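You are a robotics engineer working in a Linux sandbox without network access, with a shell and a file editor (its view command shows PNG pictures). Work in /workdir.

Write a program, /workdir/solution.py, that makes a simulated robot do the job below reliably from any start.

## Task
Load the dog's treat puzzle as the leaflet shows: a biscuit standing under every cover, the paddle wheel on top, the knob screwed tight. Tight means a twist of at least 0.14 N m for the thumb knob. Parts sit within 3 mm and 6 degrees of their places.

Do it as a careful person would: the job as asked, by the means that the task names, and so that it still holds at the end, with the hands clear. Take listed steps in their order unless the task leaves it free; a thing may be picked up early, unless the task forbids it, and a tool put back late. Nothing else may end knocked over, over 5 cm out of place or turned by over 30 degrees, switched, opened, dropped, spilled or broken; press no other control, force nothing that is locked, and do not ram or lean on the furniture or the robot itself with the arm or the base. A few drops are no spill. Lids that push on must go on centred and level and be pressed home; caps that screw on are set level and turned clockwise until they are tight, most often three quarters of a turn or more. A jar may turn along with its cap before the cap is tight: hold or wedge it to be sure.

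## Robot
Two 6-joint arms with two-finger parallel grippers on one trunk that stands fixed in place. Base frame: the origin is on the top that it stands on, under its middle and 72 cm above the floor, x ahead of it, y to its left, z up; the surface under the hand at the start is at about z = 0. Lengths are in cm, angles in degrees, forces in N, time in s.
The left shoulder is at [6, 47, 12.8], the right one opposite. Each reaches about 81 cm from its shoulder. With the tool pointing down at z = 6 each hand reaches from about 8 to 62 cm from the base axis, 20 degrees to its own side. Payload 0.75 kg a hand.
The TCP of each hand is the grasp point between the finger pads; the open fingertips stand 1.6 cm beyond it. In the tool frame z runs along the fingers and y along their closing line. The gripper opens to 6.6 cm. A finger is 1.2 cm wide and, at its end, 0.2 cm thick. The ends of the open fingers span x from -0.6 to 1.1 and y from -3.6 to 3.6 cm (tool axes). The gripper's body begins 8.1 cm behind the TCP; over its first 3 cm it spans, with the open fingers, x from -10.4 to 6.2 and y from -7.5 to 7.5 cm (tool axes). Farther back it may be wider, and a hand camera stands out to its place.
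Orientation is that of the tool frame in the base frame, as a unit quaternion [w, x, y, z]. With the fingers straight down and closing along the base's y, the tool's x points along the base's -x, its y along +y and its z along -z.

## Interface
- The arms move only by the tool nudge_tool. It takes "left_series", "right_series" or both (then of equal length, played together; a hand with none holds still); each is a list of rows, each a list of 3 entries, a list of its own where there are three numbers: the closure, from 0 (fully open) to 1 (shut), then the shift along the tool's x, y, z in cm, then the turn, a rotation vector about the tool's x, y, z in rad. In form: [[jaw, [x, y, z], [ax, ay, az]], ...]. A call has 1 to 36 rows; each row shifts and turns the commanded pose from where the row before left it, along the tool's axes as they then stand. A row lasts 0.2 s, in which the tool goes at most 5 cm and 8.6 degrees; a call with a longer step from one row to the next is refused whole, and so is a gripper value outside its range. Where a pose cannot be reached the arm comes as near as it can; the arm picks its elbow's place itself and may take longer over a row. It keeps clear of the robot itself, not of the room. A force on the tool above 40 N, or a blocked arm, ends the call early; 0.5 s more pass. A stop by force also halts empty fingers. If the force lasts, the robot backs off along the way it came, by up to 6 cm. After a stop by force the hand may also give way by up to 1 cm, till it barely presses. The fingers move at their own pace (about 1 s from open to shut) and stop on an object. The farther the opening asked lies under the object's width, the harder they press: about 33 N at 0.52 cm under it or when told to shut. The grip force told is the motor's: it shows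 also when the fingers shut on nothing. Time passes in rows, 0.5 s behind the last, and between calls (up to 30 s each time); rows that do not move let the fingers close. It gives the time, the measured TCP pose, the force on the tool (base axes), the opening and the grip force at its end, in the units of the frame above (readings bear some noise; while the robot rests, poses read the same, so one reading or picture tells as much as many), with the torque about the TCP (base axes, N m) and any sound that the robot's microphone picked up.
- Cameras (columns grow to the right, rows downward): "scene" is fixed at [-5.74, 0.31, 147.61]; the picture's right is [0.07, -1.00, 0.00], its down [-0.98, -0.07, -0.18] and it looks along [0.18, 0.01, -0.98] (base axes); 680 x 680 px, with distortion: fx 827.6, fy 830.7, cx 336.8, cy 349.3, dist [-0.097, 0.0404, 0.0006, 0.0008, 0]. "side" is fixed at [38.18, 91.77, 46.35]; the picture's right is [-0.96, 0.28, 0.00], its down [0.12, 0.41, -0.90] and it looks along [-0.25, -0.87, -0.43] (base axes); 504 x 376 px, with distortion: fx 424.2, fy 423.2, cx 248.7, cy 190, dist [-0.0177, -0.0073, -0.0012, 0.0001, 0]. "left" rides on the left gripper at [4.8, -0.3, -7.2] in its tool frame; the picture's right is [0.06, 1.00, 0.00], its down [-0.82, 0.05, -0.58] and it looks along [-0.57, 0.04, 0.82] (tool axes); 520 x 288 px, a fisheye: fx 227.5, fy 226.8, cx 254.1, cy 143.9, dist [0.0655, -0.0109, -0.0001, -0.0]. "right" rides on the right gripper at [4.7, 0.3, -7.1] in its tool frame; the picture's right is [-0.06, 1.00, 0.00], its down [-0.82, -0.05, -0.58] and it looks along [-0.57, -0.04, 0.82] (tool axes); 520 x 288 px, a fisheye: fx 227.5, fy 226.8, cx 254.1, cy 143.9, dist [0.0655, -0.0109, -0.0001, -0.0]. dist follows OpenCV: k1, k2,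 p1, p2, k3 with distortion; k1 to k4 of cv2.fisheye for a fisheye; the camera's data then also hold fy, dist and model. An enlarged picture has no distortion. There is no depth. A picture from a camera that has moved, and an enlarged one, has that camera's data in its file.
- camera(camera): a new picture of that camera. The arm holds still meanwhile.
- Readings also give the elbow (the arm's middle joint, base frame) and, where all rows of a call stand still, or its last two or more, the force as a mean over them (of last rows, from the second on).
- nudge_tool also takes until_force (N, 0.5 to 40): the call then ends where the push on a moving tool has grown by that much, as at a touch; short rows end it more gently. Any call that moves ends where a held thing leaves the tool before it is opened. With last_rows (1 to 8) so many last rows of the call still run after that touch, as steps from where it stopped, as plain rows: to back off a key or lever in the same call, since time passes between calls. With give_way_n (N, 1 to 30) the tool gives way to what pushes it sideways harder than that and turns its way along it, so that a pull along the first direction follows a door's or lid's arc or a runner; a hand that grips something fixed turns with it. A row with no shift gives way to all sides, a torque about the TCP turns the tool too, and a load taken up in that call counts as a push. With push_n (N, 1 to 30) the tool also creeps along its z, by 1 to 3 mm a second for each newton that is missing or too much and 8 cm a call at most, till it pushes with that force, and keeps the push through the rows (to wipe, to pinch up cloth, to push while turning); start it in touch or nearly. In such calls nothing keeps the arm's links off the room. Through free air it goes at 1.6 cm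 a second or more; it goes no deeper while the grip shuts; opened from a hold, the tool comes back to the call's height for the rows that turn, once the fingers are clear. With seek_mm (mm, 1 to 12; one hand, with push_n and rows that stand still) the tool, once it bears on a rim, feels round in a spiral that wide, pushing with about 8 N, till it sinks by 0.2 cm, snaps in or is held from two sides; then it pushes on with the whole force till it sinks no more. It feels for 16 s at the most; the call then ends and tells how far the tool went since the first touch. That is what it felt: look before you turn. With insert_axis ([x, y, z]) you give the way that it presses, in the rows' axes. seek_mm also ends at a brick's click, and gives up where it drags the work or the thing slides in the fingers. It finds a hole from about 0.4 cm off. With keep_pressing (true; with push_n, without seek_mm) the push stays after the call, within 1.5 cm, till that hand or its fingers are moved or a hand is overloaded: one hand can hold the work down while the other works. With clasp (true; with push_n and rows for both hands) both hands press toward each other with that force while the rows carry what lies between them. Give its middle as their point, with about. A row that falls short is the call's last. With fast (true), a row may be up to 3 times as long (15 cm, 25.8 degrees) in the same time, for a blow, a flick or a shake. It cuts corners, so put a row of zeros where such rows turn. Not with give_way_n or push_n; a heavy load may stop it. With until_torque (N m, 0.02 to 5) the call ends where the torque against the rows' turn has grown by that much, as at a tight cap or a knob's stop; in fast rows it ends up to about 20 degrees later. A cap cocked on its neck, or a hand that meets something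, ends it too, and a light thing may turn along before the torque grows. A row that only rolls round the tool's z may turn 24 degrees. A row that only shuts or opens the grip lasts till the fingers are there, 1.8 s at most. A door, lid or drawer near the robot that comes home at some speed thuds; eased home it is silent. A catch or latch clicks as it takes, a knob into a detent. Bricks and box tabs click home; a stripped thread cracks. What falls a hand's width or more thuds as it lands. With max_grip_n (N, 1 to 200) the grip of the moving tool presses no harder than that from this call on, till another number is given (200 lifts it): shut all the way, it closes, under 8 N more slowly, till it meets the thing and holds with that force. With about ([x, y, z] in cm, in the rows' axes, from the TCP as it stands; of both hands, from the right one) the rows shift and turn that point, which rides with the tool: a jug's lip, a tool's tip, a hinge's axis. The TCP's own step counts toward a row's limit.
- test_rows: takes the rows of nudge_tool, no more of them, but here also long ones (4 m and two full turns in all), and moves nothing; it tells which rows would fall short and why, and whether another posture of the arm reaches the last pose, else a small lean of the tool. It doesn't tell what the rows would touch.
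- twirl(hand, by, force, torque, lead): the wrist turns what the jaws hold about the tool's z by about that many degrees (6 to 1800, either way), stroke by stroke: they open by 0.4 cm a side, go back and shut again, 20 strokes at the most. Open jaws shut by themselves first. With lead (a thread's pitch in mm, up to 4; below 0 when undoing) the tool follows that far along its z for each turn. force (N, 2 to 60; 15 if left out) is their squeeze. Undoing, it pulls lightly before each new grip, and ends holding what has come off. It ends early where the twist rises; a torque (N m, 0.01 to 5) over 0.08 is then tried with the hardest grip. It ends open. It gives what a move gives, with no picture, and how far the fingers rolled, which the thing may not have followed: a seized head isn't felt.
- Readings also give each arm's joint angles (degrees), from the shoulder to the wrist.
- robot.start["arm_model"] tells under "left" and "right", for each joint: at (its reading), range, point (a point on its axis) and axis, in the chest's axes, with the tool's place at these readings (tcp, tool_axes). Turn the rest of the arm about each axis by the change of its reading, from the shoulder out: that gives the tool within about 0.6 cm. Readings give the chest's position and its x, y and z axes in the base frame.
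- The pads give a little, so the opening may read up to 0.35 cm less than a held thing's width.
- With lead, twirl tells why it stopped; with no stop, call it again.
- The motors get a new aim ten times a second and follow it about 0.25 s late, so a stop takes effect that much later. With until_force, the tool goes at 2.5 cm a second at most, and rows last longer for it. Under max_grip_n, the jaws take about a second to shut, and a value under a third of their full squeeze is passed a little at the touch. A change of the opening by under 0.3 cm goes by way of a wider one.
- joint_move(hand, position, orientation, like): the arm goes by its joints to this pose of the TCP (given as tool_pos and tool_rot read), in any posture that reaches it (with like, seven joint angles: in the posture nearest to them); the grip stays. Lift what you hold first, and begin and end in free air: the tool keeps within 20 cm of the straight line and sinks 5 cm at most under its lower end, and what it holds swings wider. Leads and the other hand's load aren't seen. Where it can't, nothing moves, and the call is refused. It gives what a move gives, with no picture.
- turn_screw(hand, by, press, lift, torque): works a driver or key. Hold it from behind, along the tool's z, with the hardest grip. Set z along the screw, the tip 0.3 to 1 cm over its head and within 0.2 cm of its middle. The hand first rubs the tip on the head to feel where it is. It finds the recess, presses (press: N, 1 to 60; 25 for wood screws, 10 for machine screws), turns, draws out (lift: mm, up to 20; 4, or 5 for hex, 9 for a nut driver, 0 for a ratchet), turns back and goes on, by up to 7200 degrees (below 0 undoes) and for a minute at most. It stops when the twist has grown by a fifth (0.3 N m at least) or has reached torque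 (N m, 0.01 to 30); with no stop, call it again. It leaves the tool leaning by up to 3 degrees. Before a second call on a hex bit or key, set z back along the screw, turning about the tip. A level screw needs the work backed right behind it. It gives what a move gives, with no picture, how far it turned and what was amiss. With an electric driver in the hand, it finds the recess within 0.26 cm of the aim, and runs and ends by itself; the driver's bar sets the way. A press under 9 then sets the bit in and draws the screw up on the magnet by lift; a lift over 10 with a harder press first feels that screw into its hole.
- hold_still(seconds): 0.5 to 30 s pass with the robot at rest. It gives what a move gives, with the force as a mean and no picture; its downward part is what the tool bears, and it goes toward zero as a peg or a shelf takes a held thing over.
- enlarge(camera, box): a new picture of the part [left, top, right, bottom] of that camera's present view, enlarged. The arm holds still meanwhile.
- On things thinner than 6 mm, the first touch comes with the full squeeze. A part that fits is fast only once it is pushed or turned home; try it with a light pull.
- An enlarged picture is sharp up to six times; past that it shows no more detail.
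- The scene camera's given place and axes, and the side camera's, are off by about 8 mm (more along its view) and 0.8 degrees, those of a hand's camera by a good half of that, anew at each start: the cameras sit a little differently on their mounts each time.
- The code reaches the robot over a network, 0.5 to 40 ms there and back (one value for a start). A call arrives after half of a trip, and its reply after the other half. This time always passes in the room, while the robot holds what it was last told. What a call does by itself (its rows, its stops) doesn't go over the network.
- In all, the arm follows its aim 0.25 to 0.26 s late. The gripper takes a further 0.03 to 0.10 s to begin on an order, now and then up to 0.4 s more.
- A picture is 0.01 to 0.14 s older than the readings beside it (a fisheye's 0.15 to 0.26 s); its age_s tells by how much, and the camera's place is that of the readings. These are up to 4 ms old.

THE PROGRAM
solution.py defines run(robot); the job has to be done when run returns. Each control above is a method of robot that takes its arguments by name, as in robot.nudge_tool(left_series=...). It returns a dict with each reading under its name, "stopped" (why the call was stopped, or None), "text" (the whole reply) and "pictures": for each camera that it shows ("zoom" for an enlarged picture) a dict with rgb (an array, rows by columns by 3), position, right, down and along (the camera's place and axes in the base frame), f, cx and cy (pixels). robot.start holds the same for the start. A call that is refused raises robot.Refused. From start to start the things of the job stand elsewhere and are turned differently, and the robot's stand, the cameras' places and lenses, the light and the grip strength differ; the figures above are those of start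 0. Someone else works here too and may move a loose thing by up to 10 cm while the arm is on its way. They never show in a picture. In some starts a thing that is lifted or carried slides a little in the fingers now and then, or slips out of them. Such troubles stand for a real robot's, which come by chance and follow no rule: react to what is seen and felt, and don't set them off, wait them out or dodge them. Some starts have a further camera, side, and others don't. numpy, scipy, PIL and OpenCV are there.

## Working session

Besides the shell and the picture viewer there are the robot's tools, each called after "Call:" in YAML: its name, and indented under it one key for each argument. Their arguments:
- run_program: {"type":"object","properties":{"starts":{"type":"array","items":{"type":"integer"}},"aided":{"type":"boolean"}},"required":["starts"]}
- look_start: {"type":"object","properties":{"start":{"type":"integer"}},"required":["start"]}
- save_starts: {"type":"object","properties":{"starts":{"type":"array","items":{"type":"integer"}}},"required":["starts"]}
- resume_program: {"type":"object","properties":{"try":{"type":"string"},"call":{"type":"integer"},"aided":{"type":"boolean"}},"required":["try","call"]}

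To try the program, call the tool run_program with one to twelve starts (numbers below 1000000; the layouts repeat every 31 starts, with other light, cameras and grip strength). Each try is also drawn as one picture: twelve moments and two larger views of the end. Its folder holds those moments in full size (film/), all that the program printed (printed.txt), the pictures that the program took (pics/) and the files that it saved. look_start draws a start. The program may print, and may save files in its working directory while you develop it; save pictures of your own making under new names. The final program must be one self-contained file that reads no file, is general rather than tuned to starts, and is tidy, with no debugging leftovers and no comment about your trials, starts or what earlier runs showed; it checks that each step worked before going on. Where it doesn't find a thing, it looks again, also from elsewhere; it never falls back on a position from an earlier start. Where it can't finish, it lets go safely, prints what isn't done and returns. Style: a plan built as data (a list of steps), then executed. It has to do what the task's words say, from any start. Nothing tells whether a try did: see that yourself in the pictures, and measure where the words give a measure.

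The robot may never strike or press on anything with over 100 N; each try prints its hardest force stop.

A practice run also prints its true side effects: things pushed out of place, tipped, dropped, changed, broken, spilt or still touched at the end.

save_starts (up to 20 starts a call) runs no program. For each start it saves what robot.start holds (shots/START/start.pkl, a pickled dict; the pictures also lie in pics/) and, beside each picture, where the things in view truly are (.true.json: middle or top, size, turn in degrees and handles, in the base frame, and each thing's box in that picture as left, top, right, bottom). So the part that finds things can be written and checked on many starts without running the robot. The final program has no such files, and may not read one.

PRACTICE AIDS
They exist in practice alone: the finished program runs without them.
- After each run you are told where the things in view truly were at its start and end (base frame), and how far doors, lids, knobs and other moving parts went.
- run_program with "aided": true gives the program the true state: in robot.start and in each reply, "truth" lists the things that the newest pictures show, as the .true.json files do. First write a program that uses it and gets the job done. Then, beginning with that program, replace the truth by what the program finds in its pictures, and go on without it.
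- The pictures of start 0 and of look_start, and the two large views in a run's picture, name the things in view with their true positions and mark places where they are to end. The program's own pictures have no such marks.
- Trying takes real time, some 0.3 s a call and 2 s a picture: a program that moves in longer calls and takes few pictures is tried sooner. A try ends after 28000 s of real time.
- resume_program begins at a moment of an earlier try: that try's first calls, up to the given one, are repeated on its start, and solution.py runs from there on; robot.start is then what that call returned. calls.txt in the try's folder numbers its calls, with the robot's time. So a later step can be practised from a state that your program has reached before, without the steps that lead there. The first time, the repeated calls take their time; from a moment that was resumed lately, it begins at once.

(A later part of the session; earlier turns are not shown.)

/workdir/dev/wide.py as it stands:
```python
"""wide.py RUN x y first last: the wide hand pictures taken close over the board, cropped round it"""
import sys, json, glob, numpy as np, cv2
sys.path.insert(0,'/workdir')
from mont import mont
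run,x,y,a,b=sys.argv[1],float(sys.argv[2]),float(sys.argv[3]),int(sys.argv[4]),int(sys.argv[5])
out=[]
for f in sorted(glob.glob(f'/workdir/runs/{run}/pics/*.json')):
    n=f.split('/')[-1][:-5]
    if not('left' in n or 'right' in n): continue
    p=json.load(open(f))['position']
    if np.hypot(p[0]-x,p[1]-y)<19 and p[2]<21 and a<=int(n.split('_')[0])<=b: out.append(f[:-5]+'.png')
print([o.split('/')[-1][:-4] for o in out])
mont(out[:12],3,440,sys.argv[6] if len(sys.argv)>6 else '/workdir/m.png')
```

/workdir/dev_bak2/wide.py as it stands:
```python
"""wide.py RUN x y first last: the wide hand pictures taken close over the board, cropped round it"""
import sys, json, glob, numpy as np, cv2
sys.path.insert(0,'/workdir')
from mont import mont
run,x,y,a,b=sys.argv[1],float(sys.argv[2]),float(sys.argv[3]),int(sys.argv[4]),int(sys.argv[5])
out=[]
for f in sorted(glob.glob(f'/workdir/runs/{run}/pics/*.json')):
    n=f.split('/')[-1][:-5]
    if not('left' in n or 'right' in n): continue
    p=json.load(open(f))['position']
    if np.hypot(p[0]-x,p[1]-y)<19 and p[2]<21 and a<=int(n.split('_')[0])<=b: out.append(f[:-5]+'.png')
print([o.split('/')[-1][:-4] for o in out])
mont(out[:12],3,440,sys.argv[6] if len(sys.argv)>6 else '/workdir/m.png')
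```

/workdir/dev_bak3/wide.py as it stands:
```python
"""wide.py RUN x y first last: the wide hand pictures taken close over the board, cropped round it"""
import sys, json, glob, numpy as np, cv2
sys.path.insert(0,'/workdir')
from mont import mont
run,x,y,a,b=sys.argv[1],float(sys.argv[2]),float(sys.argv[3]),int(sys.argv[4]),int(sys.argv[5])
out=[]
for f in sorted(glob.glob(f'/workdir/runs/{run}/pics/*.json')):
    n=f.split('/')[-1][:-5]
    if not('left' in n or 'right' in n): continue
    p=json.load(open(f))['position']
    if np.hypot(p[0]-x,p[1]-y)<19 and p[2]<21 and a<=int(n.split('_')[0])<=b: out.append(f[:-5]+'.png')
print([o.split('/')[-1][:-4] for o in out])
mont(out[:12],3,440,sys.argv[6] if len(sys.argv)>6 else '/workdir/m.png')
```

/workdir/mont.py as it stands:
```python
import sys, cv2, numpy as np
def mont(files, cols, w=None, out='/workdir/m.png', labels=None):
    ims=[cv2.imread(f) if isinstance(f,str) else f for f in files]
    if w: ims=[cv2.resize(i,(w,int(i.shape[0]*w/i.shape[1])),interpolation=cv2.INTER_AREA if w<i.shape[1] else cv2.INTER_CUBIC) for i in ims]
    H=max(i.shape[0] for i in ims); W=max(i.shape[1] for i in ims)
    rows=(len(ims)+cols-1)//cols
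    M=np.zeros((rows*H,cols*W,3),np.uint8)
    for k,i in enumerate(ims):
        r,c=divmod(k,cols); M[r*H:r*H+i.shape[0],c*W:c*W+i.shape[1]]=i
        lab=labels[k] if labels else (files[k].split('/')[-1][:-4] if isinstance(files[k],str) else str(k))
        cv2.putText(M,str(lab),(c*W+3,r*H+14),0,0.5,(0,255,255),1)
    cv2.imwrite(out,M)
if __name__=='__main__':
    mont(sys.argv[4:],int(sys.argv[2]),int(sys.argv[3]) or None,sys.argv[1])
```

View /workdir/m.png

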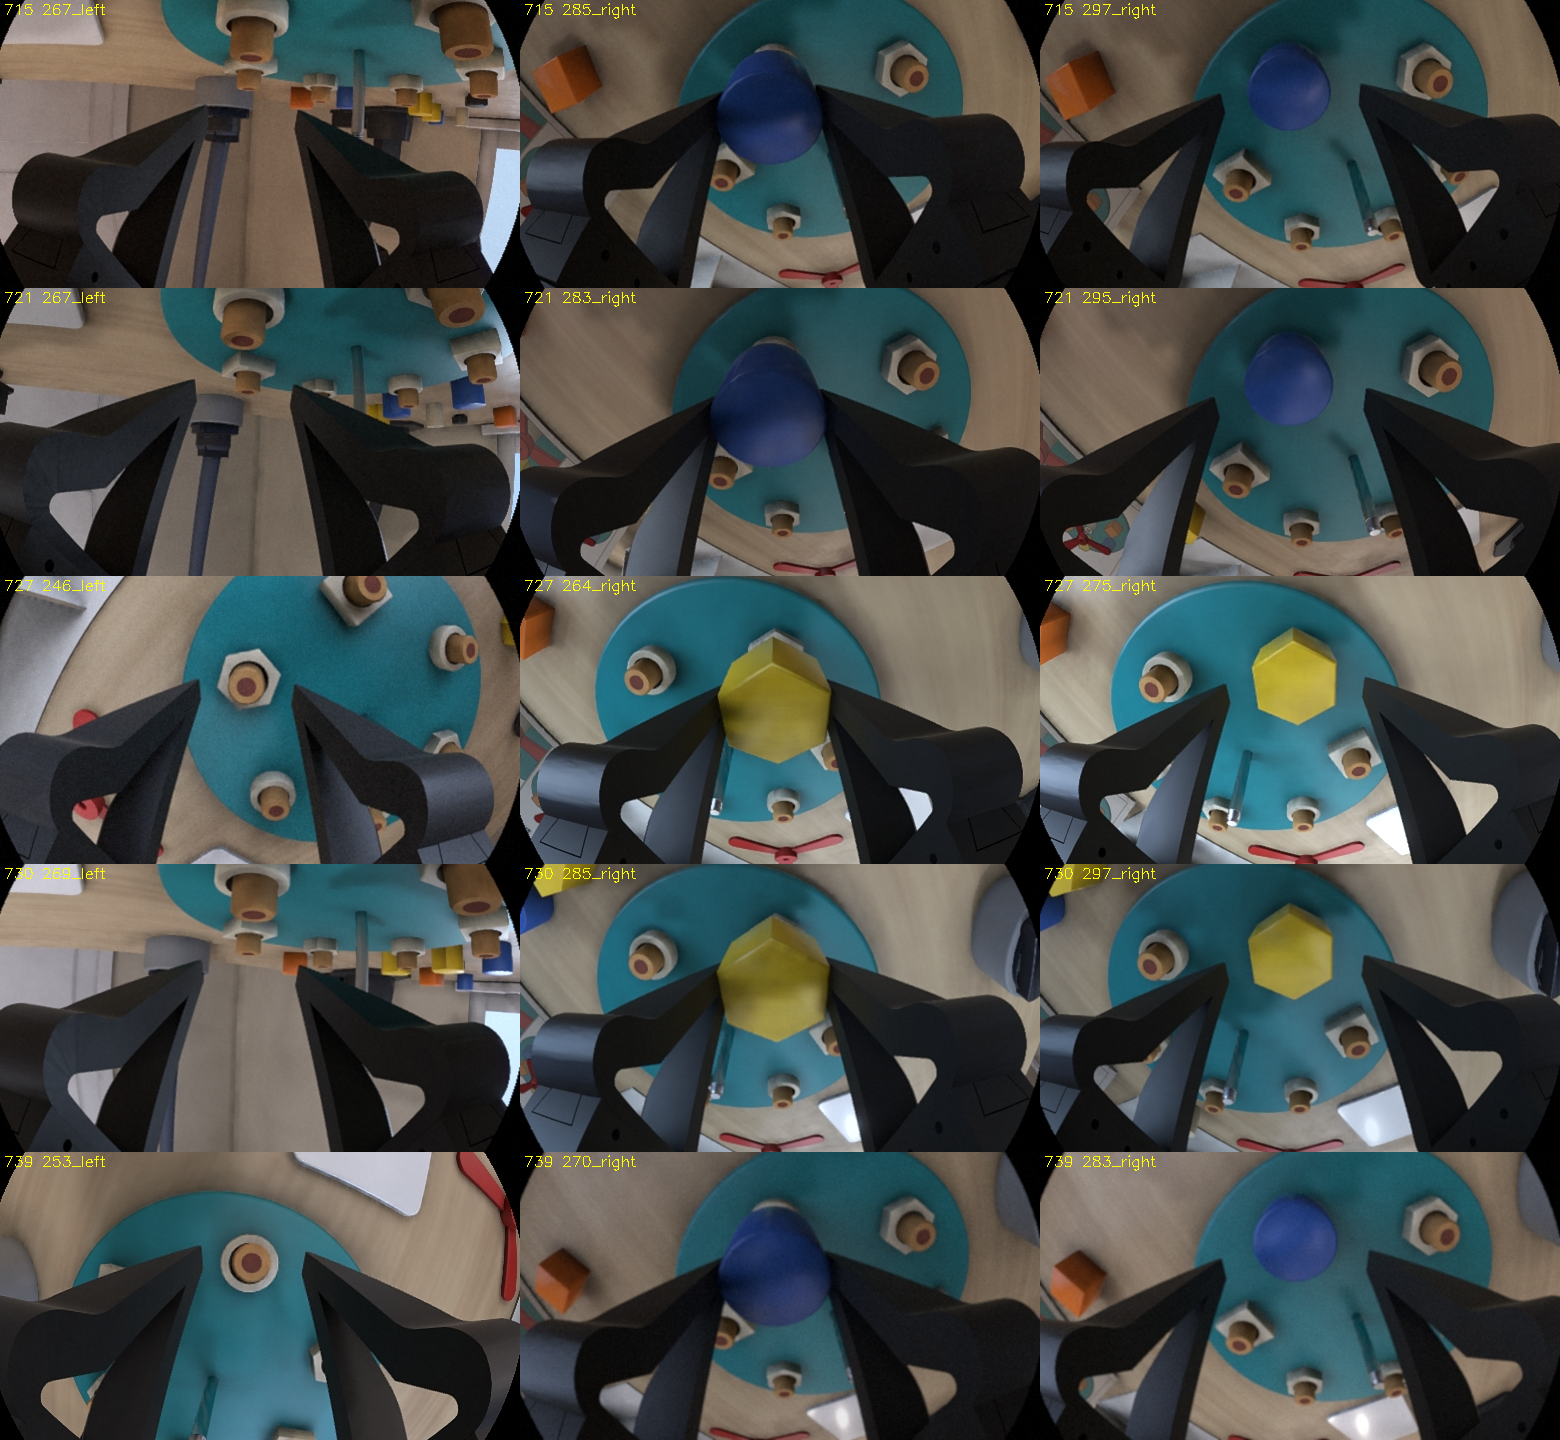

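View /workdir/m2.png

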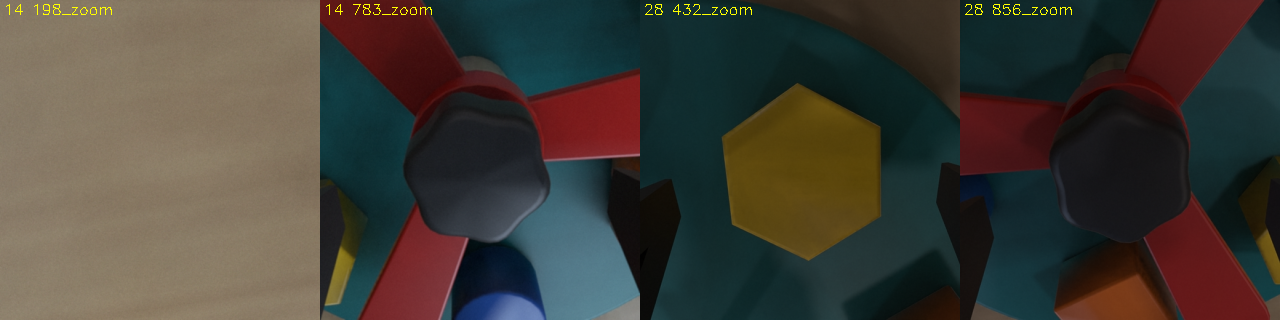

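```bash
cd /workdir; python dev/wide.py 030_start721 30 1.1 190 345 /workdir/m.png; python3 -m py_compile solution.py && md5sum solution.py dev/final_v2.txt; grep -n '#' solution.py | grep -iv -- '-----' | grep -i 'start \|trial\|earlier\|run [0-9]\|debug'
```

```text
['193_right', '207_right', '225_left', '241_left', '257_left', '267_left', '283_right', '295_right', '312_right', '331_right']
facdaa98c7c56fb8afc2c2aa266a6f08  solution.py
facdaa98c7c56fb8afc2c2aa266a6f08  dev/final_v2.txt
```

View /workdir/m.png

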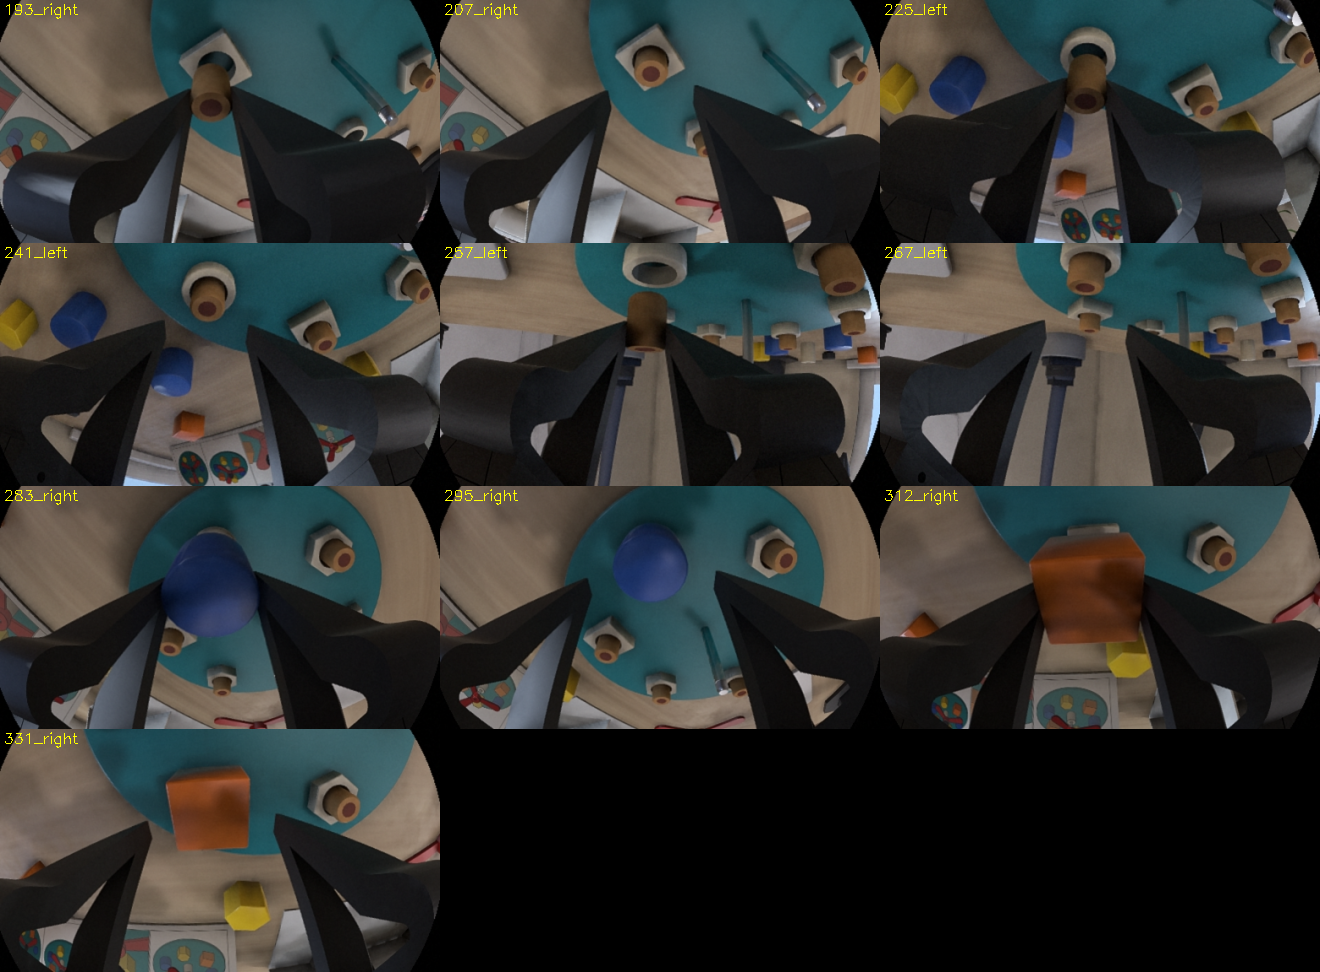

